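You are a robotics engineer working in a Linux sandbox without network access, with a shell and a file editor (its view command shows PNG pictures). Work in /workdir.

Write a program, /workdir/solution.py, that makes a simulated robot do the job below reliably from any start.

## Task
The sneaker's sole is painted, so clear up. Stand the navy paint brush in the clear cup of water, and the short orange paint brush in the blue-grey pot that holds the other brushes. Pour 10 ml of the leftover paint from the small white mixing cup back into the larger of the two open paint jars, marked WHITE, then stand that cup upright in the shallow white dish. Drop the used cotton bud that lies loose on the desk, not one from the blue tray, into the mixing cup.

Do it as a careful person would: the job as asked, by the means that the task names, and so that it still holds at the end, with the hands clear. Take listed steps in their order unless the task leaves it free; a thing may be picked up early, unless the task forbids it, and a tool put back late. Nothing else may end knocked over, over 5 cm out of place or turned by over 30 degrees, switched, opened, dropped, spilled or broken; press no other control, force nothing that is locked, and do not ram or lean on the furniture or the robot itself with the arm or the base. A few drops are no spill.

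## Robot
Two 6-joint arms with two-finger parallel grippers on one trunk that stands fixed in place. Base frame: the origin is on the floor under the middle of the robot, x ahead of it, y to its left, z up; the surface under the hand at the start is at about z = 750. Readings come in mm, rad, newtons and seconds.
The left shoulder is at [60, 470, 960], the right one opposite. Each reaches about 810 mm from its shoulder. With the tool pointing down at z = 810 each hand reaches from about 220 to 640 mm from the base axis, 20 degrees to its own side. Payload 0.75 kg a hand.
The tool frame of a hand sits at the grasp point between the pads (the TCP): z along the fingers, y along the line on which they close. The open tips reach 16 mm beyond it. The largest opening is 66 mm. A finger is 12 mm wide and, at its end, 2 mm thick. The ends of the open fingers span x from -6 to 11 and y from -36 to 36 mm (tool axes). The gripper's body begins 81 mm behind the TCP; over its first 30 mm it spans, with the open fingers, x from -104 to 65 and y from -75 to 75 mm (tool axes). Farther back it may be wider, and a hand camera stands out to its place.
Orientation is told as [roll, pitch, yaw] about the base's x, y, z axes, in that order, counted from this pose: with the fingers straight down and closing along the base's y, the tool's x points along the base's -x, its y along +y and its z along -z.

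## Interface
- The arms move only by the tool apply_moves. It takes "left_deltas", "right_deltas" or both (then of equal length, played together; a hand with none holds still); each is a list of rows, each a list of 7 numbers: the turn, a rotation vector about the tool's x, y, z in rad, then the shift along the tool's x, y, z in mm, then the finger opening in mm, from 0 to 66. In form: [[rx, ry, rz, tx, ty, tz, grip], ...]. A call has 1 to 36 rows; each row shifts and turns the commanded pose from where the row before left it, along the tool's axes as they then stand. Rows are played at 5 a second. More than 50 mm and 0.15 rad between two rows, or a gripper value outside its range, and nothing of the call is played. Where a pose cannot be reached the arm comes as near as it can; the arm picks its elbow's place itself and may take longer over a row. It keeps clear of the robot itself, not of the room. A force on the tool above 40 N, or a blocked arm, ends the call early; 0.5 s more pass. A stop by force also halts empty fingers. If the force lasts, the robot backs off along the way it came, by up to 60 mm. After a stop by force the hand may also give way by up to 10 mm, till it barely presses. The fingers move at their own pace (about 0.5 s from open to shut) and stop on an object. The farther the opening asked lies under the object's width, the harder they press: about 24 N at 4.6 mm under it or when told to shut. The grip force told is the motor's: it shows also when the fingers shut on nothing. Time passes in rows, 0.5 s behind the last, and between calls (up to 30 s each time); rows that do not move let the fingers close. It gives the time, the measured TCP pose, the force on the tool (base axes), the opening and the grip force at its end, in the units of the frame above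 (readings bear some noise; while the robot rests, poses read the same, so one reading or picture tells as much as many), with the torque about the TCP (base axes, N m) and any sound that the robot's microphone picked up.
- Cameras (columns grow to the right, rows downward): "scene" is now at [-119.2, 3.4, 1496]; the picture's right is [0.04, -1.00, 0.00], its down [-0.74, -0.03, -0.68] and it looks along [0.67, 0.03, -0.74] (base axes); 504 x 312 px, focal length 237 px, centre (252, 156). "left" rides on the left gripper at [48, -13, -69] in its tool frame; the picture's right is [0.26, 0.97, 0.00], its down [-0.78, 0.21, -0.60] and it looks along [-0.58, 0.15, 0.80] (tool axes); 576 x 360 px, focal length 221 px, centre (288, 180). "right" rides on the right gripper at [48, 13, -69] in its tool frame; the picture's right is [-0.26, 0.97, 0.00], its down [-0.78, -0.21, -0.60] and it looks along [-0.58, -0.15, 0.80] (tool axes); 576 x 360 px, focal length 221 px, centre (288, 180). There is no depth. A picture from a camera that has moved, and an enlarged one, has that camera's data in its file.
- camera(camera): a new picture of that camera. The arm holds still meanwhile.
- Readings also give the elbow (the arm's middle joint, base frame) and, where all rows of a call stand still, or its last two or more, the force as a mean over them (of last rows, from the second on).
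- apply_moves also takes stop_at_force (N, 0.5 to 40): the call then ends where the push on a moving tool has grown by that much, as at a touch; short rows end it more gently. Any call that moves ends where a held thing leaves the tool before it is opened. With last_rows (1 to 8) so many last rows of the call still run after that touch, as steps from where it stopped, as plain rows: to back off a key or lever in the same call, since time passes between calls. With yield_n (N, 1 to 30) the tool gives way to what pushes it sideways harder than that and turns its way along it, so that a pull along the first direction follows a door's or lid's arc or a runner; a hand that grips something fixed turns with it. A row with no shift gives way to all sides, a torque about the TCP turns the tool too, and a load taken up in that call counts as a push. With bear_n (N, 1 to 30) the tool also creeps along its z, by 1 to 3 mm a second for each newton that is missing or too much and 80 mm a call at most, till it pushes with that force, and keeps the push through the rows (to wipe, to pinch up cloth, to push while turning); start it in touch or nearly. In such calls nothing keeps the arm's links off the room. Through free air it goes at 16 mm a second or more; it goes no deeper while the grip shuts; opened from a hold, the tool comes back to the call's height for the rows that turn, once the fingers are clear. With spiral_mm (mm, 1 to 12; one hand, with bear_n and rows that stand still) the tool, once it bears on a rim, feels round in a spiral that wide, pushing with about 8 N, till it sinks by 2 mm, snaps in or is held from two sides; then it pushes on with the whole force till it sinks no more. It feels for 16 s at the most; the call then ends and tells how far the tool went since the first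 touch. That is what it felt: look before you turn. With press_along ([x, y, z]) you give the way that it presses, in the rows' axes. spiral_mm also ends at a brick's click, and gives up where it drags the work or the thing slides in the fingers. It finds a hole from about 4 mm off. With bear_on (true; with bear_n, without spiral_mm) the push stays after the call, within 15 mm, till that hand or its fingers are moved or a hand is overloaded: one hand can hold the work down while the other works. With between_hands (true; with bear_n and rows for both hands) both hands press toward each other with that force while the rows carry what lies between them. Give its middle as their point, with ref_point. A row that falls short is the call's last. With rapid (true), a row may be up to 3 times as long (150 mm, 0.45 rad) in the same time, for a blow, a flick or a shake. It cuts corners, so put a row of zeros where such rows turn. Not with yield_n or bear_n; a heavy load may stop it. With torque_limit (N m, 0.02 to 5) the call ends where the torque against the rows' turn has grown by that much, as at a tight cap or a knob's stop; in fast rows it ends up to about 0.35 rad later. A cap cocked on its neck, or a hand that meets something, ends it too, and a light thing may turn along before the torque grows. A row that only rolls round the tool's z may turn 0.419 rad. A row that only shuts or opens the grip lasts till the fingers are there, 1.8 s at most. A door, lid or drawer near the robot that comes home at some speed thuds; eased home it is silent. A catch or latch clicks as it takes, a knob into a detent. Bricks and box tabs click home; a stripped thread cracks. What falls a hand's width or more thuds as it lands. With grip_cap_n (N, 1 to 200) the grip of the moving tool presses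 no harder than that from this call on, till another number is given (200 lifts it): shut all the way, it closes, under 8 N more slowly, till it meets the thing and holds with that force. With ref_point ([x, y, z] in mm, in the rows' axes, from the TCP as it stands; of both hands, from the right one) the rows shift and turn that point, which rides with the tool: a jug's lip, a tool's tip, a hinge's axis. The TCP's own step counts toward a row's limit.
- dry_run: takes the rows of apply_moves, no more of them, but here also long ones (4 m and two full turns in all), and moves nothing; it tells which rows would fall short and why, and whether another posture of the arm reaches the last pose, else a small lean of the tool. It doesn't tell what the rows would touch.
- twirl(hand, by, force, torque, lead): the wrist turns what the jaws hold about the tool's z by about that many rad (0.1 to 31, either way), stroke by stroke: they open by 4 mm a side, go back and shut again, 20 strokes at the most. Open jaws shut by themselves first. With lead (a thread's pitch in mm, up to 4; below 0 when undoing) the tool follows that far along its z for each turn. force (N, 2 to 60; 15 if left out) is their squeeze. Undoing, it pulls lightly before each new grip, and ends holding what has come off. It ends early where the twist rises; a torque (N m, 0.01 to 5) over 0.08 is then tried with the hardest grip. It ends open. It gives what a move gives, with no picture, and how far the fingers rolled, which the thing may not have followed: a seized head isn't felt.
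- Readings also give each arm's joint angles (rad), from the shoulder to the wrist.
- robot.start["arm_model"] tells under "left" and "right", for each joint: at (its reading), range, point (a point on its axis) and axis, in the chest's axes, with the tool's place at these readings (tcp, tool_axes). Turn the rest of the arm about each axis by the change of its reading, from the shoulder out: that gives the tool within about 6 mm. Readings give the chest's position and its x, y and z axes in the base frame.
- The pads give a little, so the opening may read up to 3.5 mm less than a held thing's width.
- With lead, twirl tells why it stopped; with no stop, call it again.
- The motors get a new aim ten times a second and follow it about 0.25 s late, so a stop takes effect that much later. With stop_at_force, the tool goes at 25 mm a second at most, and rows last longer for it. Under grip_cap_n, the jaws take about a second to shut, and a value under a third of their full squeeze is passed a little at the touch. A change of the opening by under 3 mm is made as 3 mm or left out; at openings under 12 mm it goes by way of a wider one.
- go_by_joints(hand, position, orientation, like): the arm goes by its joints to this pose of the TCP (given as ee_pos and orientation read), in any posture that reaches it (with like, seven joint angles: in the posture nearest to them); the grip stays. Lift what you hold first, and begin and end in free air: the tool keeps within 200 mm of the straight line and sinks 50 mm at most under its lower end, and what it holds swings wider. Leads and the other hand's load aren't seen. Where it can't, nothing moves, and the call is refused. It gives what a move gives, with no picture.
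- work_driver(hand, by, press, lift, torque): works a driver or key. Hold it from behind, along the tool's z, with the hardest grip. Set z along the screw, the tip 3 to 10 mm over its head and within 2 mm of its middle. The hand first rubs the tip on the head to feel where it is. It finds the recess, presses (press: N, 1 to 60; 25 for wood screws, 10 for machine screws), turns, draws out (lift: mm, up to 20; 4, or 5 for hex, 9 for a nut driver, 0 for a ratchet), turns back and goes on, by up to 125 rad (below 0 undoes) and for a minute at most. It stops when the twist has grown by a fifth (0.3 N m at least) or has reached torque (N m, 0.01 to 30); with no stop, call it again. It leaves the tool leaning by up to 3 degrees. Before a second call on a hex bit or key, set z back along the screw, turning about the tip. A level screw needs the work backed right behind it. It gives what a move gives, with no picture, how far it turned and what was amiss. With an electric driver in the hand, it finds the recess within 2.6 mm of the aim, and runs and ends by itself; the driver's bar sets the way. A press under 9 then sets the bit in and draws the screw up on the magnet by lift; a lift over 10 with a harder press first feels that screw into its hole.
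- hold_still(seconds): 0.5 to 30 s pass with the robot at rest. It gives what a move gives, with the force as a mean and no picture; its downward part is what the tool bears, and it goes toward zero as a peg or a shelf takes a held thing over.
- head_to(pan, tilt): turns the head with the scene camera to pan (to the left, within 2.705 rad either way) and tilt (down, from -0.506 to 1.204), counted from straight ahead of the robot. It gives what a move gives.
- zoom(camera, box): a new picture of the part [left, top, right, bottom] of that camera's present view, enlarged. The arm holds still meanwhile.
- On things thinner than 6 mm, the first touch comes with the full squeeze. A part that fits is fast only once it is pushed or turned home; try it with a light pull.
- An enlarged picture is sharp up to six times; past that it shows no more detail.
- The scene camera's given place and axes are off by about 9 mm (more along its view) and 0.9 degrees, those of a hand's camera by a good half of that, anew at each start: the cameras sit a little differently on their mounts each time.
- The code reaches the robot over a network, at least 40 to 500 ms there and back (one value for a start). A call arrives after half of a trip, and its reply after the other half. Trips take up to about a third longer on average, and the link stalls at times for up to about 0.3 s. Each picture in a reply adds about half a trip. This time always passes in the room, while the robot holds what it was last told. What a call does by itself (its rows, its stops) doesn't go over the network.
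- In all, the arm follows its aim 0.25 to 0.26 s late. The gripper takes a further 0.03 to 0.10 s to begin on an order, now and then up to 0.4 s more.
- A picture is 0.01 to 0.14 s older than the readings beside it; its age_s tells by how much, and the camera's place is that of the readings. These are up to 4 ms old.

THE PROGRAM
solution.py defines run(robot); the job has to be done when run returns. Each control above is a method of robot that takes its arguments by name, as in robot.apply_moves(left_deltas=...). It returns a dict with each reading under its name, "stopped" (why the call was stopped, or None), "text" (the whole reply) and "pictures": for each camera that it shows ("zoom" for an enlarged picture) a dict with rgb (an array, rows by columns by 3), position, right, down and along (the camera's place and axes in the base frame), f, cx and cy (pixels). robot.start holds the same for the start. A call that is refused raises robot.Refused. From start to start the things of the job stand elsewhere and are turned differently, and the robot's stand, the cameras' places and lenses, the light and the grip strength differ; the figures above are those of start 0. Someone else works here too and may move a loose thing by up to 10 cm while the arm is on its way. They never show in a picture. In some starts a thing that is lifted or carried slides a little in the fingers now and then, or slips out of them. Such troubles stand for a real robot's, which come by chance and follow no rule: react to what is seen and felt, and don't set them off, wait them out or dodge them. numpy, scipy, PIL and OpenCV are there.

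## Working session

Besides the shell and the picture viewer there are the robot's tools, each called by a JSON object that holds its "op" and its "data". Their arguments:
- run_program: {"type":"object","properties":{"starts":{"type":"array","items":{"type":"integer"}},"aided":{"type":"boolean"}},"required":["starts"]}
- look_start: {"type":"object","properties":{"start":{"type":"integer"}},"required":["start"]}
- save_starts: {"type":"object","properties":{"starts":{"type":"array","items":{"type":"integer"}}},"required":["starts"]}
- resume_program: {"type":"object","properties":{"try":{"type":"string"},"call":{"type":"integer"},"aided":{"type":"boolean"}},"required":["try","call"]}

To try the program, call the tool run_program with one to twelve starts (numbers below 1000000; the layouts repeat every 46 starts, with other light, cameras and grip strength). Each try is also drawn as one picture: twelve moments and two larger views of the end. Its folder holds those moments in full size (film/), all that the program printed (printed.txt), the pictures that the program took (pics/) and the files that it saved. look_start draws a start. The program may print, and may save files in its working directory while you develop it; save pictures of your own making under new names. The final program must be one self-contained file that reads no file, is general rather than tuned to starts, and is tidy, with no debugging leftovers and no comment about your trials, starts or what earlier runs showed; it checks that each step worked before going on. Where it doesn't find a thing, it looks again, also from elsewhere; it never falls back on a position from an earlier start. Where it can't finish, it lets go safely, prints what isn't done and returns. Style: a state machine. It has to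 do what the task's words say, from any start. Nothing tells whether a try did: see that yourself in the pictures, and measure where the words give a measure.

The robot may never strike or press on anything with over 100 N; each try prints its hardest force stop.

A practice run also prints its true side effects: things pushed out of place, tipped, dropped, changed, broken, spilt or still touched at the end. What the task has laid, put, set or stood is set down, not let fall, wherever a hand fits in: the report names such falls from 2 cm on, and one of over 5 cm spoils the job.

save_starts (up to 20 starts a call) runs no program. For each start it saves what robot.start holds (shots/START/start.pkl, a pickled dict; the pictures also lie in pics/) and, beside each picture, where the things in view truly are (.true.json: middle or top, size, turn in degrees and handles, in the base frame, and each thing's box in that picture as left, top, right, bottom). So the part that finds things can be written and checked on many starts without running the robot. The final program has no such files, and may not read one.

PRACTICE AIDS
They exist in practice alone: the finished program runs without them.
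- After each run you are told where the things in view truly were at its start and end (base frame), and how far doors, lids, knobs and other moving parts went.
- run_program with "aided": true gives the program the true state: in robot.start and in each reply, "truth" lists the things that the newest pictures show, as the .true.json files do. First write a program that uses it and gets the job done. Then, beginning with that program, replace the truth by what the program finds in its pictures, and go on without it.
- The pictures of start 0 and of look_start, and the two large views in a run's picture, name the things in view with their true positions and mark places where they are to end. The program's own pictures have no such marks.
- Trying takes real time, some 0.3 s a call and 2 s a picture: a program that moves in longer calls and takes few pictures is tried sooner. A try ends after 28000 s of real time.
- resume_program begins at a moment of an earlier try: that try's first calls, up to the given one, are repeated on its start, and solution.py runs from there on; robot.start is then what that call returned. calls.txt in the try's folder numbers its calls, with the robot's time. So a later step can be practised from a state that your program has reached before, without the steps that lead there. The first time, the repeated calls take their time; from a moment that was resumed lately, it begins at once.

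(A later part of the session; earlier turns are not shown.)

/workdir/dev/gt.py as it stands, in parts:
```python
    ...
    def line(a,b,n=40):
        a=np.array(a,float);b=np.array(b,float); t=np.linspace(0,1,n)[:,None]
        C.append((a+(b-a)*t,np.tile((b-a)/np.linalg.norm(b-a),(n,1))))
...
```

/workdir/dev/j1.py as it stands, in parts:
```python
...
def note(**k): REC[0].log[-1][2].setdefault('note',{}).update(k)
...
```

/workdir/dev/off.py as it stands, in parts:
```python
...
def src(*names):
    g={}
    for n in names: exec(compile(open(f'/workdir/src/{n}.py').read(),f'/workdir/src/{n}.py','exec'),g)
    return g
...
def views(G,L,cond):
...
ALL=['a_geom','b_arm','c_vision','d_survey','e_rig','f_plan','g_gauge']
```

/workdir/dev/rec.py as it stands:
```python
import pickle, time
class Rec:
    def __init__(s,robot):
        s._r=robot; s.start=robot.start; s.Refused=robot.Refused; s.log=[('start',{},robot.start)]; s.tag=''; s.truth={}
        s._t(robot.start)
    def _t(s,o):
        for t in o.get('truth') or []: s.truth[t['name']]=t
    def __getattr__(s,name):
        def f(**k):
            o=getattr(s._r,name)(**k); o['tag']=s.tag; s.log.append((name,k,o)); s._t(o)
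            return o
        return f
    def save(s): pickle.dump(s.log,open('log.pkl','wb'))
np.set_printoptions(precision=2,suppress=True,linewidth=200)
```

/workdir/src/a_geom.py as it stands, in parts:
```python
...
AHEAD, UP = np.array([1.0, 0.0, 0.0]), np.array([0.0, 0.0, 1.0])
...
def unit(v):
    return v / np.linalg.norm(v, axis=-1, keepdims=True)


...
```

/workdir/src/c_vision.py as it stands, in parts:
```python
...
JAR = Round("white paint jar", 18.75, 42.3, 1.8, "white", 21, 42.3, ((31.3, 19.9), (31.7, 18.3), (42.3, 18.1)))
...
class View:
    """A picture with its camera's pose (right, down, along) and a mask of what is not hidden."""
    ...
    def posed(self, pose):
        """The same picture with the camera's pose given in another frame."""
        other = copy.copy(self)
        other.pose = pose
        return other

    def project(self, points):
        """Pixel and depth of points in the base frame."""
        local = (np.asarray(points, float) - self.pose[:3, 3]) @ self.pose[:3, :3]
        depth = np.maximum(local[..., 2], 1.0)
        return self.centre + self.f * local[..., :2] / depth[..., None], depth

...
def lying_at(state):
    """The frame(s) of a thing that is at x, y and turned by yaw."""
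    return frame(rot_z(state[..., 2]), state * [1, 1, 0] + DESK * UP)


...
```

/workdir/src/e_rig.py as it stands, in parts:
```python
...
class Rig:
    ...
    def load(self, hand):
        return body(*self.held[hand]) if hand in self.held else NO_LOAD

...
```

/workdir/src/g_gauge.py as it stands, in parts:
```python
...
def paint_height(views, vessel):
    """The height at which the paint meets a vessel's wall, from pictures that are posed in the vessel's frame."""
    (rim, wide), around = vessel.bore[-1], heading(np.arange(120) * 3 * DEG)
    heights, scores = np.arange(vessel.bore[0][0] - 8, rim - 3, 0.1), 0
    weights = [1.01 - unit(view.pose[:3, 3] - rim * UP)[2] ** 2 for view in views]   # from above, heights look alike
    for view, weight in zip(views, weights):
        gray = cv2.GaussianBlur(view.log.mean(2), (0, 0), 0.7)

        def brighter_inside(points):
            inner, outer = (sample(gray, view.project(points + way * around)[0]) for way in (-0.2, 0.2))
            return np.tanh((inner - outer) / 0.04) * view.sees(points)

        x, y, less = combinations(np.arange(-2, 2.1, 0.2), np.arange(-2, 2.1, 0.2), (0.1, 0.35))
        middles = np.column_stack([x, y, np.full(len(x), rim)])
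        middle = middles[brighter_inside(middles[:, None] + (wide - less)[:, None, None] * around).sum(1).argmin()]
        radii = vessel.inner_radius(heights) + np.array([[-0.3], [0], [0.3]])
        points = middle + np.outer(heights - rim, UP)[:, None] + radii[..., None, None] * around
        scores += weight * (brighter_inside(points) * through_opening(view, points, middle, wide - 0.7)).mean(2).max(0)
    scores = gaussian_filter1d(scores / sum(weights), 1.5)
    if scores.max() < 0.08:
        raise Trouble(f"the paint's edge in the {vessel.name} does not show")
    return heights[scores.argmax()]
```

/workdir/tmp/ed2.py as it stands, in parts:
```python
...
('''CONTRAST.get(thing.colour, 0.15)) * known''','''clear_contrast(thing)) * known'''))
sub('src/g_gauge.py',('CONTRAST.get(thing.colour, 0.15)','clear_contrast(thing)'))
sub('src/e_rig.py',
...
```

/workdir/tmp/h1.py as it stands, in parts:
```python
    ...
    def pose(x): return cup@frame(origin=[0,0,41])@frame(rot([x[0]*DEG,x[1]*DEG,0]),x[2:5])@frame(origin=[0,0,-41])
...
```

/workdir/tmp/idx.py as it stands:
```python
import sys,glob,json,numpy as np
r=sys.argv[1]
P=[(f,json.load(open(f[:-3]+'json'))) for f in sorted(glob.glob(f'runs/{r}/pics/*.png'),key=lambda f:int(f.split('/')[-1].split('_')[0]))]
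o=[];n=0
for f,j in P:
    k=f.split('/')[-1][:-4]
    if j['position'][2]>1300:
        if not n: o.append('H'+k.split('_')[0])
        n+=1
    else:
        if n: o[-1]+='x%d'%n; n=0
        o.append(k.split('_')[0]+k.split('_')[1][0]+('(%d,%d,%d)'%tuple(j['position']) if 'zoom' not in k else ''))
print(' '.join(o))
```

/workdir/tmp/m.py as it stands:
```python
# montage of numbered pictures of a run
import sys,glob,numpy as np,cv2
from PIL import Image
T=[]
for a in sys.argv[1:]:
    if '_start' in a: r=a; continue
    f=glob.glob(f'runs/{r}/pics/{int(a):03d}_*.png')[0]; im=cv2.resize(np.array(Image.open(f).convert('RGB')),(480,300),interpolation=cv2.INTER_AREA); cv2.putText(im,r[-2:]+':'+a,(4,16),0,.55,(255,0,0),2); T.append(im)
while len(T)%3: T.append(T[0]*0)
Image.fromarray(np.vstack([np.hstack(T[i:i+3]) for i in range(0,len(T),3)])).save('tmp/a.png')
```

View /workdir/tmp/a.png

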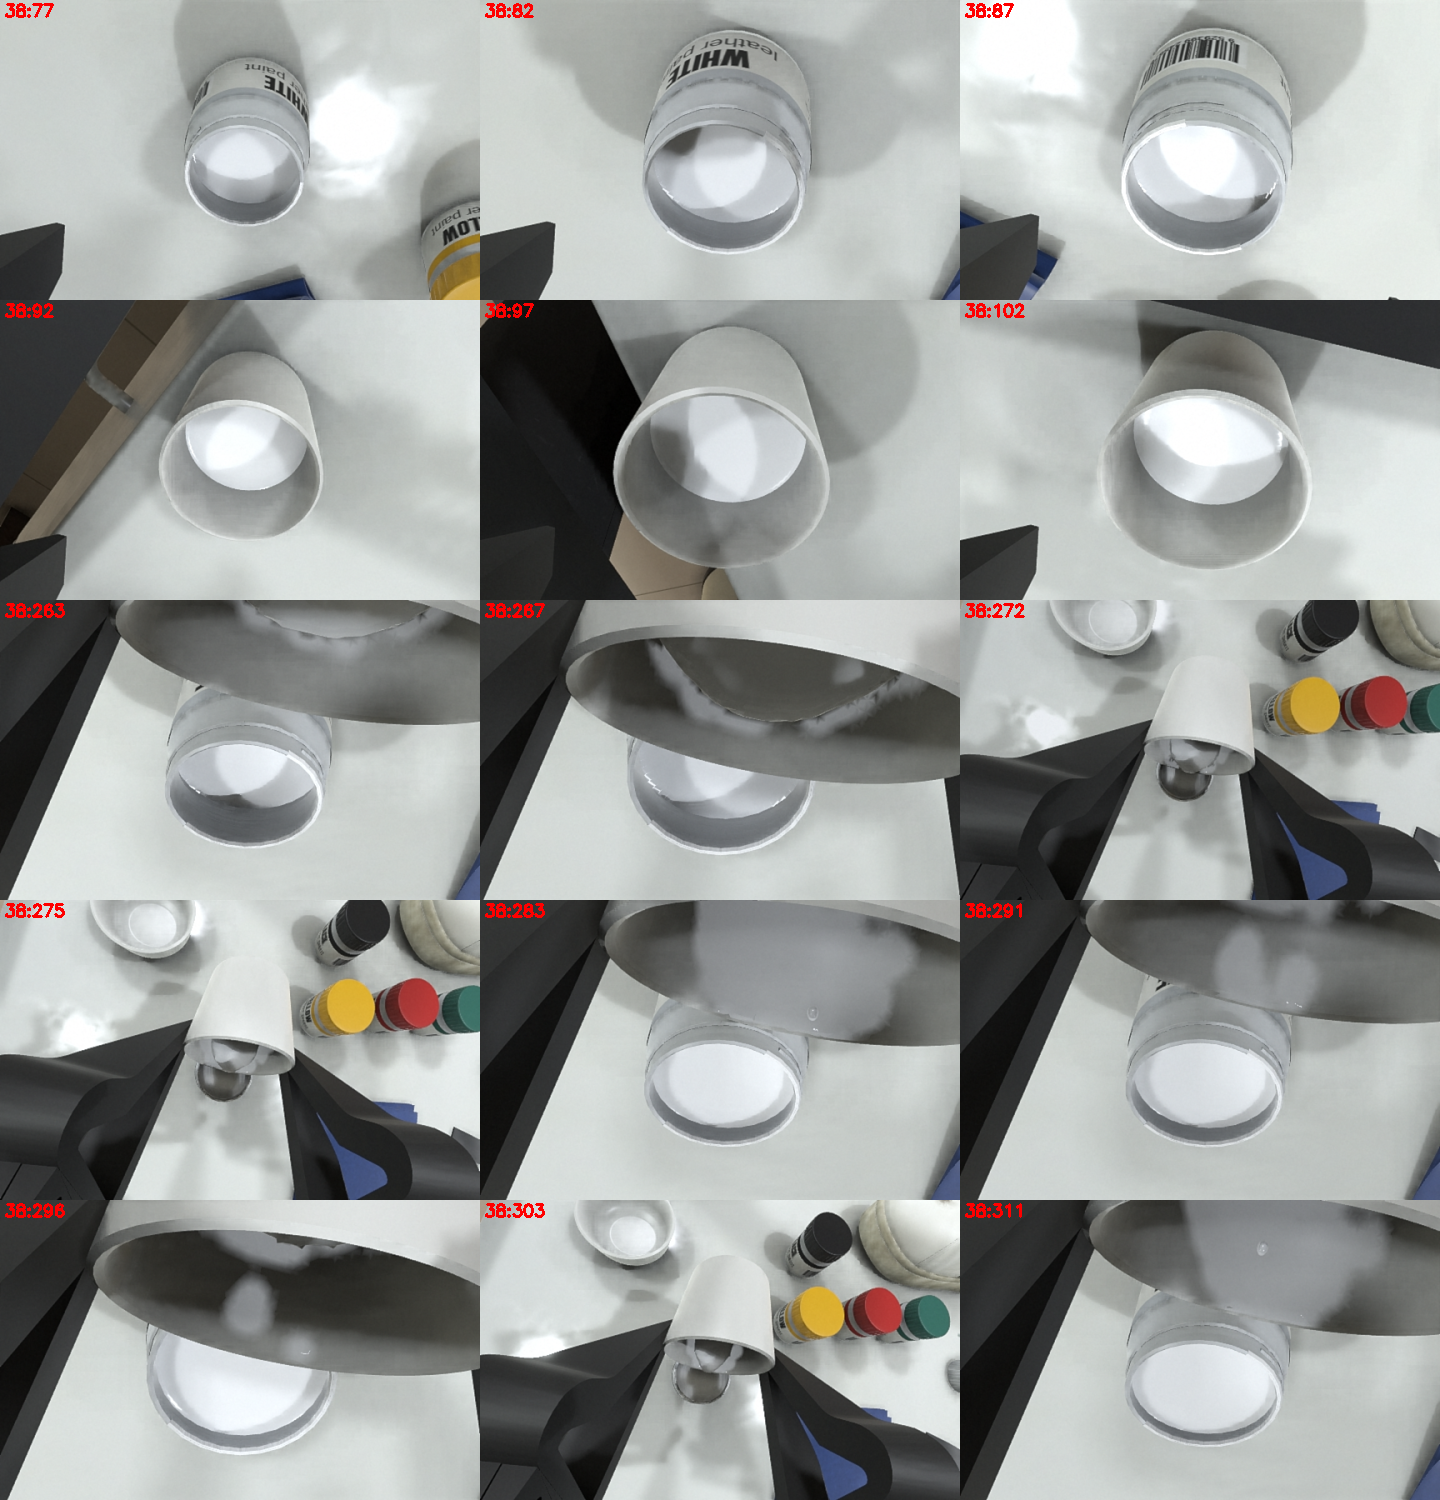

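```bash
cd /workdir && cat dev/j1.py; grep -h "paint" runs/03[5-8]*/dbg.txt | head -5; for r in runs/0{28,29,30,35,36,37,38}_*; do echo $(basename $r) $(grep -i "paint_h\|level" $r/dbg.txt | tr -s ' ' | tr '\n' ';'); done
```

```text
LOG=open('dbg.txt','w')
def dbg(*a): print(*a,file=LOG,flush=True)
TN={'mixing cup':'mixing cup','cup in the dish':'mixing cup','white paint jar':'white paint jar','white dish':'white paint dish','cup of water':'rinsing cup','brush pot':'brush pot','navy brush':'navy paint brush','orange brush':'short orange paint brush','cotton bud':'cotton bud'}
def sn(t): return t.name.split()[-1 if t in(CUP,JAR,DISH,GLASS,POT,BUD) else 0] if t is not CUP_IN_DISH else 'cupd'
def wrap(cls,name,after=None):
    f=getattr(cls,name)
    def g(self,*a,**k):
        R=REC[0]; old=R.tag; R.tag=(old+'/' if old else '')+name+(':'+sn(JOB[0].chores[0].thing) if not old and JOB[0].chores else '')
        if not old and name!='choose': dbg('== %s t=%.0f call %d'%(R.tag,max(e[2].get('clock',0) for e in R.log[-30:]),len(R.log)),*[getattr(x,'name',x) for x in a])
        try:
            o=f(self,*a,**k)
            if after: after(self,o,*a,**k)
            return o
        except Exception as e:
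            if not old: dbg('   !!',repr(e)[:300])
            raise
        finally: R.tag=old
    g.__name__=name; setattr(cls,name,g)
REC=[None]; JOB=[None]
def note(**k): REC[0].log[-1][2].setdefault('note',{}).update(k)
def snapshot(rig): S=rig.survey; return dict(marks={t.name:S.state(t).copy() for t in S.marks},held={h:(t.name,H) for h,(t,H) in rig.held.items()},tools={h:rig.tool(h) for h in SIDE},mounts={h:S.mount(h) for h in SIDE},widths={h:a.width for h,a in rig.arms.items()},standing={v.name:b for v,b in rig.standing.items()})
_abs=Survey.absorb
def absorb(S,shot,V,things,reach=4.,target=None):
    p0=S.camera(shot)[0]; s0=S.state(target).copy() if target else None; seen=_abs(S,shot,V,things,reach,target); rig=JOB[0].rig
    if 'look' in REC[0].tag.split('/')[-1:] and shot.hand!='head':
        P=[e for e in REC[0].log if e[2].get('pictures')][-len(V):]
        for e,v in zip(P,V): e[2]['note']=dict(snapshot(rig),pose=v.pose,clear=np.packbits(v.clear))
        dbg('   look',shot.hand[0],'%.0fmm'%gap(p0,V[0].pose)[0],' '.join('%s%s %.2f/%.1f'%('*'*(t is target),sn(t),s.quality,s.shown) for t,s in seen.items() if t is target or s.shown>.3 and not s.clear),'+%d'%sum(s.clear for t,s in seen.items() if t is not target),(S.state(target)-s0)[:2].round(1) if target else '')
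    return seen
Survey.absorb=absorb
def a_head(rig,o,*a,**k): note(**snapshot(rig),pose=o[1].pose,mosaic=dict(rgb=o[1].rgb,f=o[1].f,centre=o[1].centre),clear=np.packbits(o[1].clear))
def a_pic(rig,o,hand): note(**snapshot(rig),pose=rig.tool(hand)@rig.survey.mount(hand))
def a_over(job,o):
    S=job.survey; T=REC[0].truth
    dbg('   '+' '.join('%s %s'%(sn(t),(S.state(t)[:2]-(T[TN[t.name]]['centre'][:2] if T.get(TN.get(t.name)) else 0)).round().astype(int) if t in S.marks else 'MISSING') for t in job.on_desk if t not in CAPS or t not in S.marks))
_fit=fit_hold
def fit_hold(views,thing,hold):
    c,h=_fit(views,thing,hold); D=h@np.linalg.inv(hold); a=JOB[0].rig.arms[JOB[0].grasp.hand]; dbg('   hold%d %.2f'%(len(views),c),(rotvec(D[:3,:3])/DEG).round(1),D[:3,3].round(1),'width',a.width,'tilt %.1f'%(np.arccos((JOB[0].rig.tool(a.hand)@h)[2,2])/DEG) if thing is CUP else '',*([('true',(place(np.linalg.inv(JOB[0].rig.tool(a.hand)),REC[0].truth[TN[thing.name]]['centre'])-place(hold,[0,0,22.6 if thing is CUP else thing.level])).round().tolist())] if REC[0].truth else [])); return c,h
_ls=leaning_sticks
def leaning_sticks(*a):
    F=_ls(*a); dbg('   sticks',' '.join('%.2f%s'%(c,b[-1,:3].round()) for c,b in F)); return F
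_ph=paint_height
def paint_height(V,ves):
    o=_ph(V,ves); dbg('   level',sn(ves),'[ 0 %.1f ]'%o); return o
_fb=find_bud
def find_bud(v,a):
    F=_fb(v,a); dbg('   buds',' '.join('%.2f%s'%(c,s[:2].round()) for c,s in F)); return F
_vol=Round.volume
def vol(s,a,b): o=_vol(s,a,b); dbg('   DOSE %.1f'%o); return o
Round.volume=vol
_rt=Rig.route
def route(s,*a):
    t=time.process_time(); o=_rt(s,*a); t=time.process_time()-t
    if t>2: dbg('   route %.1fs'%t,len(o))
    return o
Rig.route=route
def a_watch(job,v,ves,th): s=trace(v,ves,lying_at(job.survey.state(ves)),5.); dbg('   watch %.2f/%.1f/%.1f'%(s.quality,s.shown,s.shift))
def a_choose(job,o):
    g=job.grasp
    if getattr(o,'__name__','')=='pick': dbg('   grasp',g.hand,'relay' if job.relaying else '','tilt %.0f bank %.0f skew %.0f'%(-np.degrees(np.arcsin(g.tool[2,0])),np.degrees(np.arcsin(g.tool[2,1])),np.degrees(np.arctan((g.opening-AJAR)/10))),g.end)
def toez(arm): return min(place(JOB[0].rig.tool(arm.hand),[[x,y*(arm.width/2+2),16] for x in(-5.5,8.3) for y in(-1,1)])[:,2])-DESK
def a_shut(arm,o,opening=0,**k):
    if opening==0 and k.get('grip_cap_n')!=6: dbg('   shut: width',arm.width,'force',arm.force,'toe z %.1f'%(min(place(JOB[0].rig.tool(arm.hand),[[x,y,16] for x in(-5.5,8.3) for y in(-2,2)])[:,2])-DESK))
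for n in 'wake look_over calibrate search inspect_pot choose pick insert verify_stick verify_cup examine stop pour stand_cup lay_down recover give_up watch'.split(): wrap(Job,n,{'look_over':a_over,'choose':a_choose,'watch':a_watch,'pour':lambda j,o:dbg('   tilts',np.array(j.tilts)/DEG)}.get(n))
wrap(Rig,'look'); wrap(Rig,'head_view',a_head); wrap(Rig,'picture',a_pic); wrap(Arm,'set_grip',a_shut); wrap(Arm,'touch_down',lambda arm,o:dbg('   touch %.1f'%toez(arm)))
_t=Rec._t
def t2(s,o):
    job=JOB[0]
    for t in o.get('truth') or []:
        old=s.truth.get(t['name']); held=[TN[x.name] for x,_ in job.rig.held.values()] if job else []
        if old and t['name'] not in held and t['name'] in TN.values() and np.linalg.norm(np.subtract(old['centre'],t['centre']))>8 and 'clock' in o or old and 'clock' not in o and t['name'] not in held and t['name'] in TN.values() and np.linalg.norm(np.subtract(old['centre'],t['centre']))>8:
            dbg('   MOVED',len(s.log),t['name'],old['centre'],t['centre'],'t',o.get('clock'))
    _t(s,o)
Rec._t=t2
def run(robot):
    r=REC[0]=Rec(robot); job=JOB[0]=Job(r)
    try: job.run()
    finally: r.save()
== examine:navy t=83 call 63 white paint jar
   MOVED 257 short orange paint brush [466.0, -344.0, 834.0] [471.0, -328.0, 822.0] t 362.7
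== examine:navy t=93 call 63 white paint jar
   MOVED 138 navy paint brush [474.0, -72.0, 855.0] [466.0, -74.0, 844.0] t 220.2
   MOVED 154 short orange paint brush [285.0, -50.0, 753.0] [276.0, -104.0, 753.0] t 244.8
028_start58 level cup [ 0 20.3 ]; level jar [ 0 29.3 ]; level jar [ 0 38.0 ];
029_start58 level cup [ 0 20.4 ]; level jar [ 0 29.3 ]; level jar [ 0 38.8 ];
029_start59 level cup [ 0 20.3 ]; level jar [ 0 28.0 ]; level jar [ 0 37.7 ];
029_start62 level cup [ 0 20.8 ]; level jar [ 0 28.9 ]; level jar [ 0 37.2 ]; level jar [ 0 37.2 ]; level jar [ 0 37.3 ];
029_start64 level cup [ 0 21.8 ]; level jar [ 0 29.0 ]; level jar [ 0 38.7 ];
029_start65 level cup [ 0 21.7 ]; level jar [ 0 29.0 ]; level jar [ 0 38.3 ];
029_start68 level cup [ 0 21.0 ]; level jar [ 0 29.1 ]; level jar [ 0 39.0 ];
030_start46 level cup [ 0 21.6 ]; level jar [ 0 29.0 ]; level jar [ 0 37.9 ];
030_start59 level cup [ 0 21.1 ]; level jar [ 0 29.0 ]; level jar [ 0 37.7 ];
030_start63 level cup [ 0 21.5 ]; level jar [ 0 29.1 ]; level jar [ 0 38.2 ];
030_start69 level cup [ 0 21.7 ]; level jar [ 0 28.6 ]; level jar [ 0 36.9 ]; level jar [ 0 36.8 ]; level jar [ 0 37.4 ];
035_start101 level cup [ 0 20.6 ]; level jar [ 0 28.9 ]; level jar [ 0 38.5 ];
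035_start52 level cup [ 0 21.2 ]; level jar [ 0 28.7 ]; level jar [ 0 37.1 ];
035_start59 level cup [ 0 21.1 ]; level jar [ 0 28.9 ]; level jar [ 0 36.9 ]; level jar [ 0 38.8 ];
035_start63 level cup [ 0 21.6 ]; level jar [ 0 29.1 ]; level jar [ 0 37.8 ];
035_start77 level cup [ 0 21.5 ]; level jar [ 0 29.1 ]; level jar [ 0 36.9 ]; level jar [ 0 37.3 ]; level jar [ 0 38.4 ];
036_start101 level cup [ 0 20.5 ]; level jar [ 0 28.9 ]; level jar [ 0 38.4 ];
036_start147 level cup [ 0 20.3 ]; level jar [ 0 28.7 ]; level jar [ 0 39.2 ];
036_start53 level cup [ 0 20.6 ]; level jar [ 0 28.7 ]; level jar [ 0 39.2 ];
036_start55 level cup [ 0 20.2 ]; level jar [ 0 28.9 ]; level jar [ 0 38.8 ];
037_start100 level cup [ 0 20.8 ]; level jar [ 0 28.6 ]; level jar [ 0 37.1 ];
037_start102 level cup [ 0 20.6 ]; level jar [ 0 28.4 ]; level jar [ 0 37.6 ];
037_start103 level cup [ 0 20.7 ]; level jar [ 0 28.8 ]; level jar [ 0 37.6 ];
037_start145 level cup [ 0 21.2 ]; level jar [ 0 29.2 ]; level jar [ 0 38.2 ];
037_start193 level cup [ 0 20.1 ]; level jar [ 0 28.8 ]; level jar [ 0 37.4 ];
037_start92 level cup [ 0 21.9 ]; level jar [ 0 29.1 ]; level jar [ 0 37.0 ]; level jar [ 0 37.2 ]; level jar [ 0 37.8 ];
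037_start93 level cup [ 0 21.9 ]; level jar [ 0 28.5 ]; level jar [ 0 36.0 ]; level jar [ 0 37.7 ];
037_start94 level cup [ 0 21.9 ]; level jar [ 0 29.1 ]; level jar [ 0 37.3 ]; level jar [ 0 37.6 ];
037_start95 level cup [ 0 21.8 ]; level jar [ 0 28.7 ]; level jar [ 0 37.5 ];
037_start96 level cup [ 0 21.0 ]; level jar [ 0 29.4 ]; level jar [ 0 39.2 ];
037_start97 level cup [ 0 21.8 ]; level jar [ 0 29.4 ]; level jar [ 0 38.1 ];
037_start98 level cup [ 0 21.7 ]; level jar [ 0 28.7 ]; level jar [ 0 33.8 ]; level jar [ 0 36.6 ]; level jar [ 0 37.7 ];
038_start101 level cup [ 0 20.5 ]; level jar [ 0 28.9 ]; level jar [ 0 38.2 ];
038_start147 level cup [ 0 20.3 ]; level jar [ 0 28.6 ]; level jar [ 0 38.0 ];
038_start193 level cup [ 0 20.4 ]; level jar [ 0 29.0 ]; level jar [ 0 38.2 ];
038_start94 level cup [ 0 21.8 ]; level jar [ 0 29.1 ]; level jar [ 0 36.8 ]; level jar [ 0 38.0 ];
038_start95 level cup [ 0 21.2 ]; level jar [ 0 28.8 ]; level jar [ 0 37.1 ]; level jar [ 0 37.2 ];
038_start97 level cup [ 0 21.8 ]; level jar [ 0 29.5 ]; level jar [ 0 37.8 ]; level jar [ 0 38.5 ];
```

```bash
cd /workdir && cat py; grep -l "paint_height" tmp/*.py dev/*.py; cat dev/rp.py 2>/dev/null || cat tmp/rp.py
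```

```text
#!/bin/bash
cd /workdir; PYTHONPATH=$PYTHONPATH:/workdir/dev exec python "$@"
tmp/ed1.py
tmp/ed2.py
tmp/keep.py
tmp/l3.py
tmp/lv1.py
tmp/lv2.py
tmp/p2.py
tmp/p3.py
tmp/w10.py
dev/j1.py
# pictures of a clean run
from off import *
import json,os
from PIL import Image
G=src('a_geom','b_arm','c_vision','d_survey','e_rig','f_plan','g_gauge'); globals().update(G)
def plist(r): return [(f,json.load(open(f[:-3]+'json'))) for f in sorted(glob.glob(f'/workdir/runs/{r}/pics/*.png'),key=lambda f:int(f.split('/')[-1].split('_')[0]))]
def rd(f,j): return dict(j,rgb=np.array(Image.open(f).convert('RGB')))
def overviews(r):
    P=plist(r); out=[]; cur=[]
    for f,j in P+[(None,None)]:
        if f and j['position'][2]>1300 and 'zoom' in f and not (cur and (j['cx'],j['cy'])==(cur[0][1]['cx'],cur[0][1]['cy'])): cur.append((f,j)); continue
        if len(cur)>=6:
            nx=len({j['cx'] for f,j in cur}); T=[rd(*c) for c in cur]
            if len(T)%nx==0: out.append({**T[0],'n':cur[0][0].split('/')[-1][:3],'rgb':np.vstack([np.hstack([t['rgb'] for t in T[i:i+nx]]) for i in range(0,len(T),nx)])})
        cur=[(f,j)] if f and j['position'][2]>1300 and 'zoom' in f else []
    return out
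```

```bash
cd /workdir && ./py tmp/idx.py 039_start39 | fold -w 220 | tail -14
```

```text
H000x1 000l(294,78,1104) 000r(316,-194,1104) H004x7 014l(253,225,1065) 018l(330,162,1067) 022l(305,168,1059) 025l(319,216,1064) H030x6 039r(286,-250,1062) 043r(343,-226,1067) 046r(347,-201,1058) 050r(350,-183,1062) H055x
6 064l(300,233,925) 065z 068l(383,251,883) 069z 073l(318,150,884) 074z 078l(171,221,943) 079z 083l(263,219,915) 084z 088l(158,133,905) 089z 093l(186,134,951) 094z 098l(273,118,907) 099z 103l(166,48,908) 104z 110r(350,-16
5,1006) 111z 115r(361,-69,962) 116z 120r(444,-171,970) 121z 124r(395,-290,1069) 125z 131l(372,73,970) 132z 138r(255,-465,852) 142r(262,-457,850) 157r(264,-459,866) 164r(401,-140,1086) H165x2 174r(386,-130,1038) 175z H179
x6 187r(227,-103,892) 204r(248,-102,908) 207r(267,-67,887) H216x6 225r(229,-102,874) 239r(225,-102,881) 242r(500,-320,1064) H243x2 252r(394,-291,1075) 253z H256x6 265l(323,71,846) 273l(320,73,847) 276l(393,205,851) 279l(
373,199,901) 280z 283l(322,184,906) 284z 289l(256,164,917) 292l(253,163,915) 299l(375,198,900) 300z 304l(317,363,837) 308l(326,342,886) 309z 312l(339,265,849) 320l(331,209,930) 321z H325x6 335l(347,15,837) H338x6 347r(39
8,-115,973) 348z 351r(427,7,875) 370r(426,8,873) H374x6 382r(371,-79,974) 383z 387r(440,-134,975) 388z 391r(470,-42,992) 392z 395r(334,-51,1003) 396z 399r(415,-120,984) 400z 403r(458,-171,973) 404z 408r(483,-81,990) 409z
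 412r(389,-151,1032) 413z 416r(437,-128,974) 417z 420r(489,-194,976) 421z 424r(534,-107,993) 425z 429r(411,-67,978) 430z 433r(460,-170,1015) 434z 437r(237,-34,1027) 438z 443l(384,155,1028) 444z 450r(250,-157,1037) 451z 4
56l(477,203,1013) 457z 460l(248,162,1023) 461z 466r(390,-291,1034) 467z 470r(508,-296,1029) 471z 475r(250,-294,1032) 476z 481l(386,296,1030) 482z 485l(507,307,1025) 486z 489l(248,308,1026) 490z 495r(397,-428,1035) 496z 4
99r(512,-426,1028) 500z 504r(256,-424,1035) 505z 510l(388,435,1028) 511z 514l(528,442,1027) 515z 518l(566,474,969) 519z 522l(591,411,970) 523z 526l(636,479,986) 527z 530l(250,438,1028) 531z H535x6 543r(373,-80,972) 544z 
547r(440,-134,976) 548z 551r(469,-44,991) 552z 555r(336,-53,1005) 556z 559r(417,-121,984) 560z 564r(458,-169,975) 565z 568r(485,-80,994) 569z 572r(390,-151,1032) 573z 576r(435,-130,976) 577z 580r(492,-191,975) 581z 584r(
535,-108,994) 585z 589r(411,-70,979) 590z 593r(461,-169,1015) 594z 597r(238,-34,1030) 598z 603l(385,157,1029) 604z 609r(250,-158,1034) 610z 615l(476,200,1016) 616z 620l(247,163,1023) 621z 626r(389,-291,1034) 627z 630r(50
9,-294,1029) 631z 634r(247,-294,1030) 635z 640l(385,297,1030) 641z 644l(505,306,1024) 645z 648l(247,305,1026) 649z 655r(396,-429,1035) 656z 659r(512,-428,1030) 660z 663r(254,-426,1033) 664z 669l(388,444,1028) 670z 673l(5
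27,441,1028) 674z 677l(553,433,968) 678z 681l(587,354,969) 682z 685l(637,449,989) 686z 689l(252,463,1029) 690z H694
```

```bash
cd /workdir && ./py tmp/m.py 039_start39 132 335 348 351 370 382 383 388 392 396 400 404; cat tmp/lv2.py; cat dev/off.py
```

```text
from off import *
G=src(*ALL); globals().update({k:G[k] for k in ('JAR','CUP','lying_at','paint_height','unit','UP','Trouble','View')})
D=pickle.load(open('tmp/levels.pkl','rb'))
def mk(d):
    v=View(dict(rgb=d['rgb'],f=d['f'],cx=d['centre'][0],cy=d['centre'][1],right=d['pose'][:3,0],down=d['pose'][:3,1],along=d['pose'][:3,2],position=d['pose'][:3,3])); v.clear=d['clear']; return v
def ph(V,ves):
    try: return paint_height(V,ves)
    except Trouble: return np.nan
def el(v,ves): return np.degrees(np.arcsin(unit(v.pose[:3,3]-ves.height*UP)[2]))
if __name__=='__main__':
  for r,O in D.items():
    E=[mk(d) for n,t,i,d in O if n==JAR.name and t=='examine']; P=[mk(d) for n,t,i,d in O if n==JAR.name and t=='pour']
    print(r[:3],r[9:],'ex',' '.join('%.1f(%.0f)'%(ph([v],JAR),el(v,JAR)) for v in E),'= %.1f'%(ph(E,JAR) if E else 0),'| pour',' '.join('%.1f(%.0f)'%(ph([v],JAR),el(v,JAR)) for v in P))
# offline helpers
import sys,pickle,glob; sys.path.insert(0,'/workdir/dev')
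import vz
from vz import load,pics,mont
import numpy as np, cv2
np.set_printoptions(precision=2,suppress=True,linewidth=200)
def truth(L,first=True):
    T={}
    for n,k,o in L:
        for t in o.get('truth') or []:
            if not first or t['name'] not in T: T[t['name']]=t
    return T
def mosaic(P):
    T=[p for p in P if p['tag']=='tile'][:6]
    m=dict(T[0]); m['rgb']=np.vstack([np.hstack([p['rgb'] for p in T[j*3:j*3+3]]) for j in range(2)]); return m
def src(*names):
    g={}
    for n in names: exec(compile(open(f'/workdir/src/{n}.py').read(),f'/workdir/src/{n}.py','exec'),g)
    return g
TN={'mixing cup':'mixing cup','white paint jar':'white paint jar','white dish':'white paint dish','cup of water':'rinsing cup','brush pot':'brush pot','yellow jar':'yellow paint jar','red jar':'red paint jar','green jar':'green jar cap','navy brush':'navy paint brush','orange brush':'short orange paint brush','cotton bud':'cotton bud'}
def tstate(T,name):
    if TN[name] not in T:
        o={'yellow jar':[484,346],'red jar':[547,366],'green jar':[610,378]}.get(name)
        return None if o is None else np.r_[np.array(o)+np.array(T['brush pot']['centre'][:2])-[505,-225],0]
    t=T[TN[name]]; return np.r_[t['centre'][:2],np.radians(t['yaw']) if t['size'][0]>2*t['size'][1] else 0]
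def hview(G,S,p,h,opening=66):
    v=G['View'](p); m=v.posed(S.mount(h))
    for sd in(1,-1): m.hide(G['finger_corners'](opening,sd),1.5 if h in S.tips else 6)
    return v
def readq(G,st,h):
    from scipy.spatial.transform import Rotation
    return G['inverse'](h,G['frame'](Rotation.from_euler("xyz", st[h + "_orientation"]).as_matrix() @ G['rot_y'](np.pi),st[h+'_ee_pos']))
def draw(G,S,v,shot=None,k=1):
    im=cv2.resize(v.rgb,None,fx=k,fy=k,interpolation=cv2.INTER_CUBIC); m=cv2.resize(v.clear,None,fx=k,fy=k,interpolation=0)==0
    im[...,2][m]=im[...,2][m]//2+60
    used={tuple(s) for s,t in shot.traces} if shot else set()
    for th,sl in S.marks.items():
        uv,z=v.project(G['place'](G['lying_at'](S.x[sl]),th.outline()[0]))
        for u,d in zip(uv,z):
            if d>5 and abs(u).max()<5000: cv2.circle(im,tuple(np.round((u*k-.5)*16).astype(int)),12,(0,220,0) if tuple(sl) in used else (255,0,0),-1,cv2.LINE_AA,4)
    return im

def views(G,L,cond):
    out=[]
    for i,(n,k,o) in enumerate(L):
        N=o.get('note')
        if N and o.get('pictures') and cond(o['tag'],n,k):
            p=dict(next(iter(o['pictures'].values())))
            if 'mosaic' in N: m=N['mosaic']; p.update(rgb=m['rgb'],f=m['f'],cx=m['centre'][0],cy=m['centre'][1])
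            v=G['View'](p); v.pose=N['pose']; v.note=N; v.tag=o['tag']; v.i=i; v.cam=k['camera']; v.zoom=n=='zoom'; v.truth={t['name']:t for t in o.get('truth') or []}
            if 'clear' in N: v.clear=np.unpackbits(N['clear'])[:v.clear.size].reshape(v.clear.shape)
            out.append(v)
    return out
def lab(v,s=None,size=None):
    im=v.rgb.copy() if hasattr(v,'rgb') else v.copy()
    if size: k=min(size[0]/im.shape[1],size[1]/im.shape[0]); im=cv2.resize(im,None,fx=k,fy=k,interpolation=cv2.INTER_AREA)
    cv2.putText(im,s if s is not None else f'{v.i} {v.tag[:22]}',(4,14),0,.5,(255,0,0),1); return im
ALL=['a_geom','b_arm','c_vision','d_survey','e_rig','f_plan','g_gauge']
```

View /workdir/tmp/a.png

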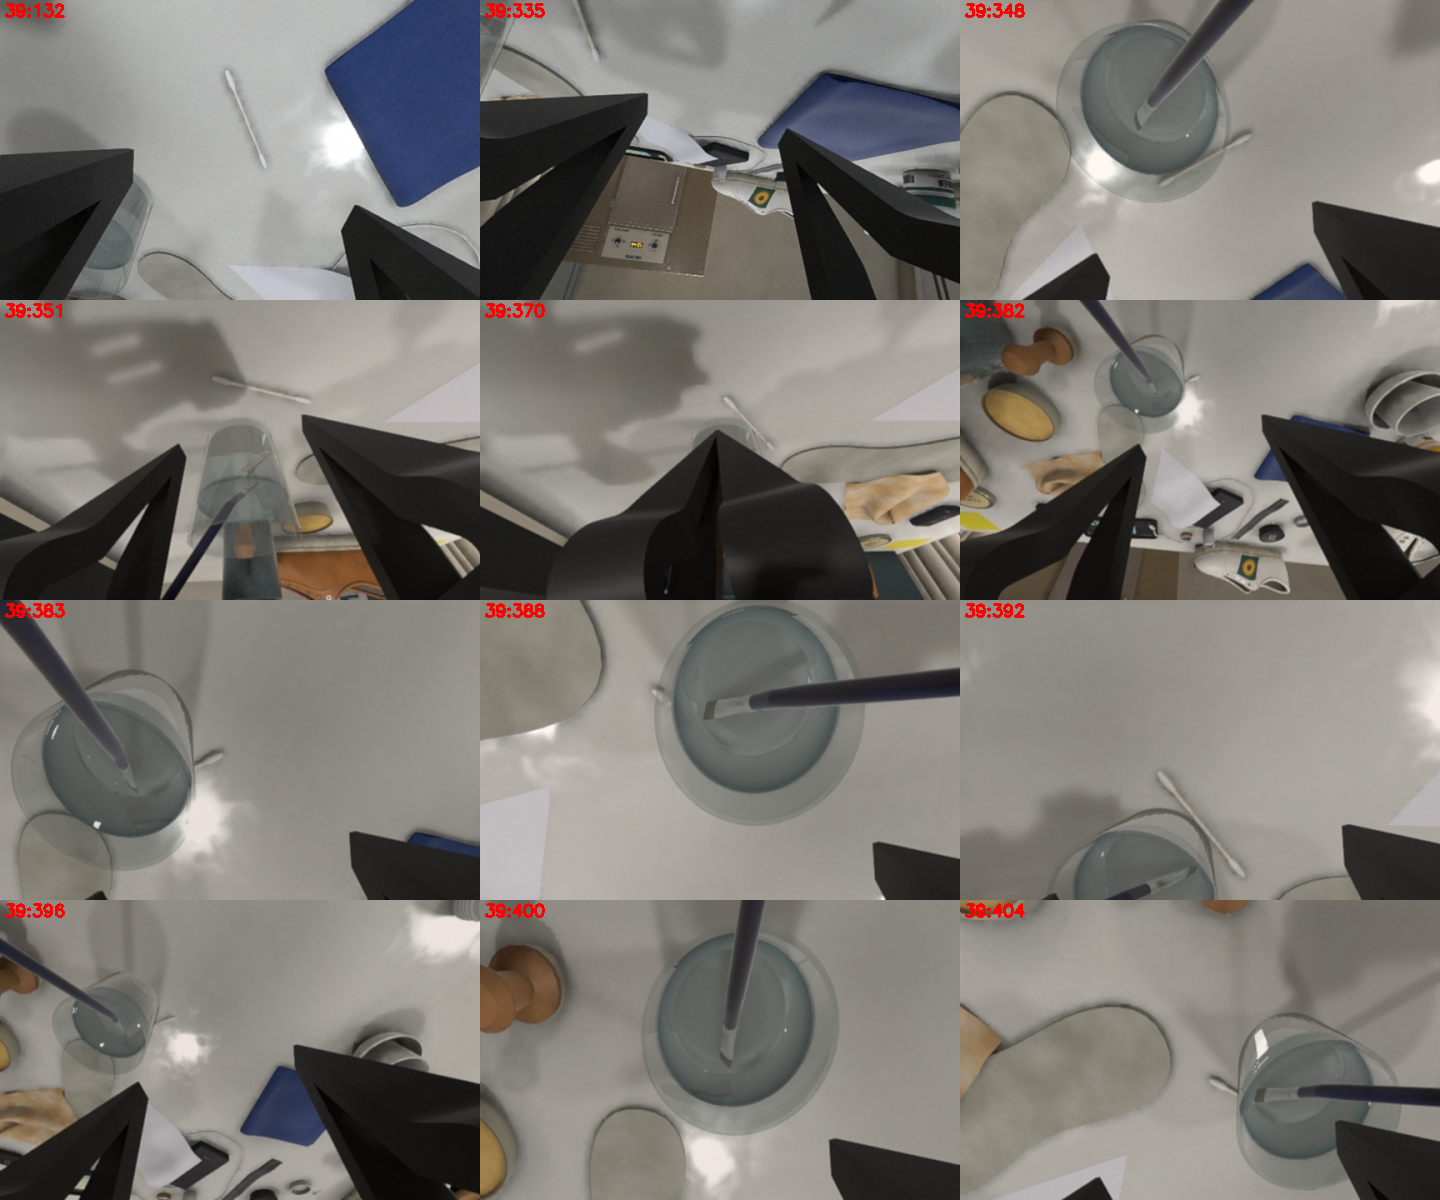

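```bash
cd /workdir && ./mk dev/rec.py dev/j1.py
```

```text
(no output)
```

{"op": "run_program", "data": {"starts": [38,39], "aided": true}}

```text
start 38: the program ran to its end; ended at 432 s after 299 calls; force stops 0; side effects: none; picture: runs/040_start38/film.png
truly, at the start (base frame, mm): navy paint brush middle [226.0, -300.0, 753.0], turned -93.0 degrees; rinsing cup middle [465.0, -113.0, 793.0], turned -163.0 degrees; short orange paint brush middle [285.0, -106.0, 753.0], turned 27.0 degrees; brush pot middle [505.0, -275.0, 800.0], turned 180.0 degrees; mixing cup middle [233.0, 108.0, 773.0], turned -150.0 degrees; white paint jar middle [399.0, 225.0, 771.0], turned -154.0 degrees; white paint dish middle [299.0, 386.0, 764.0], turned -154.0 degrees; cotton bud middle [474.0, 40.0, 752.0], turned 69.0 degrees; yellow paint brush middle [484.0, -269.0, 837.0], turned -178.0 degrees; red paint brush middle [485.0, -282.0, 838.0], turned 179.0 degrees; wax dauber middle [492.0, -192.0, 785.0], turned 180.0 degrees; open wax tin middle [590.0, -245.0, 760.0], turned 180.0 degrees; yellow jar cap middle [484.0, 296.0, 789.0], turned -90.0 degrees; yellow paint jar middle [484.0, 296.0, 771.0], turned -90.0 degrees; folded cleaning cloth middle [555.0, 160.0, 753.0], its own corners [[617.0, 230.0, 751.0], [610.0, 230.0, 753.0], [611.0, 226.0, 754.0], [615.0, 223.0, 756.0]], 27% lying open; middle desk drawer middle [309.0, 75.0, 633.0], slid to 0.0 (shut 0.0, open 220.0)
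truly, at the end (base frame, mm): rinsing cup middle [465.0, -113.0, 793.0], turned -163.0 degrees; short orange paint brush middle [522.0, -277.0, 822.0], turned -61.0 degrees; brush pot middle [505.0, -275.0, 800.0], turned 180.0 degrees; mixing cup middle [300.0, 388.0, 780.0], turned -89.0 degrees; white paint jar middle [399.0, 225.0, 771.0], turned -154.0 degrees; white paint dish middle [299.0, 386.0, 764.0], turned -154.0 degrees; cotton bud middle [295.0, 404.0, 797.0], turned 105.0 degrees; black jar cap middle [486.0, 372.0, 789.0], turned -90.0 degrees; black paint jar middle [486.0, 372.0, 771.0], turned -90.0 degrees; yellow jar cap middle [484.0, 296.0, 789.0], turned -90.0 degrees; sponge middle [520.0, 580.0, 766.0]; yellow paint jar middle [484.0, 296.0, 771.0], turned -90.0 degrees; red jar cap middle [547.0, 316.0, 789.0], turned -90.0 degrees; kitchen scale tare button middle [504.0, -655.0, 769.0], slid to -0.0 (shut 0.0, open 2.0); small spray bottle middle [530.0, 720.0, 862.0], turned -150.0 degrees; red paint jar middle [547.0, 316.0, 771.0], turned -90.0 degrees
truly, parts that move: middle desk drawer slides from 0 (shut) to 220 (open) mm: 0 at the start, 0 to 0 on the way, 0 at the end; kitchen scale tare button slides from 0 (shut) to 2 (open) mm: -0 at the start, -0 to -0 on the way, -0 at the end; left desk drawer slides from 0 (shut) to 220 (open) mm: 0 at the start, 0 to 0 on the way, 0 at the end; right desk drawer slides from 0 (shut) to 220 (open) mm: 0 at the start, 0 to 0 on the way, 0 at the end
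by its level the jar has got 10.7 ml

start 39: the program ran to its end; ended at 590 s after 382 calls; force stops 0; side effects: none; picture: runs/040_start39/film.png
truly, at the start (base frame, mm): navy paint brush middle [299.0, -362.0, 753.0], turned 61.0 degrees; rinsing cup middle [434.0, -96.0, 793.0], turned -55.0 degrees; short orange paint brush middle [249.0, -128.0, 753.0], turned 152.0 degrees; brush pot middle [455.0, -275.0, 800.0], turned 180.0 degrees; mixing cup middle [244.0, 59.0, 773.0], turned 126.0 degrees; white paint jar middle [235.0, 150.0, 771.0], turned -160.0 degrees; white paint dish middle [383.0, 188.0, 764.0], turned 14.0 degrees; cotton bud middle [445.0, 31.0, 752.0], turned -12.0 degrees; red paint brush middle [435.0, -282.0, 838.0], turned 179.0 degrees; yellow paint brush middle [434.0, -269.0, 837.0], turned -178.0 degrees; wax dauber middle [442.0, -192.0, 785.0], turned 180.0 degrees; yellow jar cap middle [434.0, 296.0, 789.0], turned -90.0 degrees; open wax tin middle [540.0, -245.0, 760.0], turned 180.0 degrees; folded cleaning cloth middle [505.0, 160.0, 753.0], its own corners [[567.0, 230.0, 751.0], [560.0, 230.0, 753.0], [561.0, 226.0, 754.0], [565.0, 223.0, 756.0]], 27% lying open; yellow paint jar middle [434.0, 296.0, 771.0], turned -90.0 degrees; red jar cap middle [497.0, 316.0, 789.0], turned -90.0 degrees
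truly, at the end (base frame, mm): rinsing cup middle [434.0, -96.0, 793.0], turned -55.0 degrees; short orange paint brush middle [471.0, -269.0, 822.0], turned 77.0 degrees; brush pot middle [455.0, -275.0, 800.0], turned 180.0 degrees; mixing cup middle [381.0, 191.0, 780.0], turned -130.0 degrees; white paint jar middle [235.0, 150.0, 771.0], turned -160.0 degrees; white paint dish middle [383.0, 188.0, 764.0], turned 14.0 degrees; cotton bud middle [385.0, 175.0, 797.0], turned 105.0 degrees; red paint brush middle [434.0, -281.0, 837.0], turned 179.0 degrees; black jar cap middle [436.0, 372.0, 789.0], turned -90.0 degrees; yellow paint brush middle [434.0, -269.0, 837.0], turned -178.0 degrees; black paint jar middle [436.0, 372.0, 771.0], turned -90.0 degrees; yellow jar cap middle [434.0, 296.0, 789.0], turned -90.0 degrees; sponge middle [470.0, 580.0, 766.0]; yellow paint jar middle [434.0, 296.0, 771.0], turned -90.0 degrees; red jar cap middle [497.0, 316.0, 789.0], turned -90.0 degrees; kitchen scale tare button middle [454.0, -655.0, 769.0], slid to -0.0 (shut 0.0, open 2.0)
truly, parts that move: kitchen scale tare button slides from 0 (shut) to 2 (open) mm: -0 at the start, -0 to -0 on the way, -0 at the end
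by its level the jar has got 9.4 ml
trouble: the cotton bud does not show where it was expected
```

```bash
cd /workdir && cat > tmp/lv3.py <<'EOF'
from off import *
import os
G=src(*ALL); globals().update({k:G[k] for k in ('JAR','CUP','lying_at','unit','UP','Trouble','View')})
D={}
for r in sorted(glob.glob('runs/0*_start*')):
    b=os.path.basename(r)
    if b<'028' or not os.path.exists(r+'/log.pkl'): continue
    L=pickle.load(open(r+'/log.pkl','rb')); O=[]
    for v in views(G,L,lambda t,n,k:n=='zoom' and k['camera']!='scene' and (t.startswith('examine') or t.startswith('pour'))):
        if JAR.name not in v.note['marks']: continue
        w=v.posed(np.linalg.inv(lying_at(v.note['marks'][JAR.name]))@v.pose)
        px,d=w.project(JAR.height*UP)
        if np.abs(px-[288,180]).max()<140 and 30<d<260 and JAR.radius*w.f/d>45: O.append((v.tag.split(':')[0],v.i,dict(rgb=w.rgb,f=w.f,centre=w.centre,pose=w.pose,clear=w.clear)))
    D[b]=O
pickle.dump(D,open('tmp/levels2.pkl','wb')); print({k:len(v) for k,v in D.items()})
EOF
./py tmp/lv3.py
cat > tmp/lv4.py <<'EOF'
from off import *
import matplotlib
G=src(*ALL); globals().update({k:G[k] for k in ('JAR','CUP','lying_at','unit','UP','Trouble','View')})
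EOF
./py tmp/lv4.py; grep -h "level" runs/040_start38/dbg.txt
```

```text
{'028_start58': 6, '029_start58': 6, '029_start59': 6, '029_start62': 12, '029_start64': 6, '029_start65': 6, '029_start68': 6, '030_start46': 6, '030_start59': 6, '030_start63': 6, '030_start69': 12, '035_start101': 6, '035_start52': 6, '035_start59': 9, '035_start63': 6, '035_start77': 12, '036_start101': 6, '036_start147': 6, '036_start53': 6, '036_start55': 6, '037_start100': 6, '037_start102': 6, '037_start103': 6, '037_start145': 6, '037_start193': 6, '037_start92': 12, '037_start93': 9, '037_start94': 9, '037_start95': 6, '037_start96': 6, '037_start97': 6, '037_start98': 12, '038_start101': 6, '038_start147': 6, '038_start193': 6, '038_start94': 9, '038_start95': 9, '038_start97': 9, '040_start38': 6, '040_start39': 9}
   level cup [ 0 20.9 ]
   level jar [ 0 29.4 ]
   level jar [ 0 39.2 ]Traceback (most recent call last):
  File "/workdir/tmp/lv4.py", line 2, in <module>
    import matplotlib
ModuleNotFoundError: No module named 'matplotlib'
```

```bash
cd /workdir && cat > tmp/lv4.py <<'EOF'
from off import *
from PIL import Image
import json,re
G=src(*ALL); globals().update({k:G[k] for k in ('JAR','CUP','lying_at','unit','UP','Trouble','View','trace','frame','place')})
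s=open('src/g_gauge.py').read(); s=s[s.index('def paint_height'):]; s=s[:s.index('    if scores.max()')].replace('paint_height','curve')+'    return heights,scores\n'; exec(s,G); curve=G['curve']
D=pickle.load(open('tmp/levels2.pkl','rb'))
def mk(d):
    v=View(dict(rgb=d['rgb'],f=d['f'],cx=d['centre'][0],cy=d['centre'][1],right=d['pose'][:3,0],down=d['pose'][:3,1],along=d['pose'][:3,2],position=d['pose'][:3,3])); v.clear=d['clear']; return v
def el(v): return np.degrees(np.arcsin(unit(v.pose[:3,3]-JAR.height*UP)[2]))
# the failed try: poses borrowed from the logged try of the same start
def given(r,n):
    f=glob.glob(f'runs/{r}/pics/{n:03d}_*.png')[0]; return View(dict(json.load(open(f[:-3]+'json')),rgb=np.array(Image.open(f).convert('RGB'))))
if '039_start38' not in D:
    O=[]
    for n,k in ((77,0),(82,1),(87,2),(263,3),(283,5),(311,5)):
        t,i,d=D['040_start38'][k]; v=given('039_start38',n); w=given('040_start38',i)
        v.pose=d['pose']@np.linalg.inv(w.pose)@v.pose
        print(n,i,(v.pose[:3,3]-d['pose'][:3,3]).round(1))
        O.append((t,n,dict(rgb=v.rgb,f=v.f,centre=v.centre,pose=v.pose,clear=v.clear if k<3 else d['clear'])))
    D['039_start38']=O; pickle.dump(D,open('tmp/levels2.pkl','wb'))
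if __name__=='__main__':
  T=[]
  for r,O in D.items():
    E=[mk(d) for t,i,d in O if t=='examine'][-3:]; P=[mk(d) for t,i,d in O if t=='pour']
    im=np.full((130,200,3),255,np.uint8)
    for V,c,w in [([v],(180,180,255),1) for v in E]+[([P[0]],(0,180,0),1),([P[0],*E],(0,0,0),2),([P[-1]],(255,0,0),1)]:
        h,sc=curve(V,JAR); cv2.polylines(im,[np.column_stack([(h-23)*12,100-sc*220]).astype(np.int32)],False,c,w,cv2.LINE_AA)
    for x in(29,31.5): cv2.line(im,(int((x-23)*12),100),(int((x-23)*12),129),(0,0,255),1)
    cv2.line(im,(0,100),(200,100),(150,150,150),1); cv2.putText(im,r[:3]+' '+r[9:]+' %.0f'%el(P[0]),(2,12),0,.4,(0,0,0),1); T.append(im)
  while len(T)%7: T.append(T[0]*0)
  Image.fromarray(np.vstack([np.hstack(T[i:i+7]) for i in range(0,len(T),7)])).save('tmp/a.png')
EOF
./py tmp/lv4.py
```

```text
77 66 [ 141.8 -119.5   57.1]Traceback (most recent call last):
  File "/workdir/tmp/lv4.py", line 16, in <module>
    t,i,d=D['040_start38'][k]; v=given('039_start38',n); w=given('040_start38',i)
                                                           ~~~~~^^^^^^^^^^^^^^^^^
  File "/workdir/tmp/lv4.py", line 12, in given
    f=glob.glob(f'runs/{r}/pics/{n:03d}_*.png')[0]; return View(dict(json.load(open(f[:-3]+'json')),rgb=np.array(Image.open(f).convert('RGB'))))
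      ~~~~~~~~~~~~~~~~~~~~~~~~~~~~~~~~~~~~~~~~~^^^
IndexError: list index out of range
```

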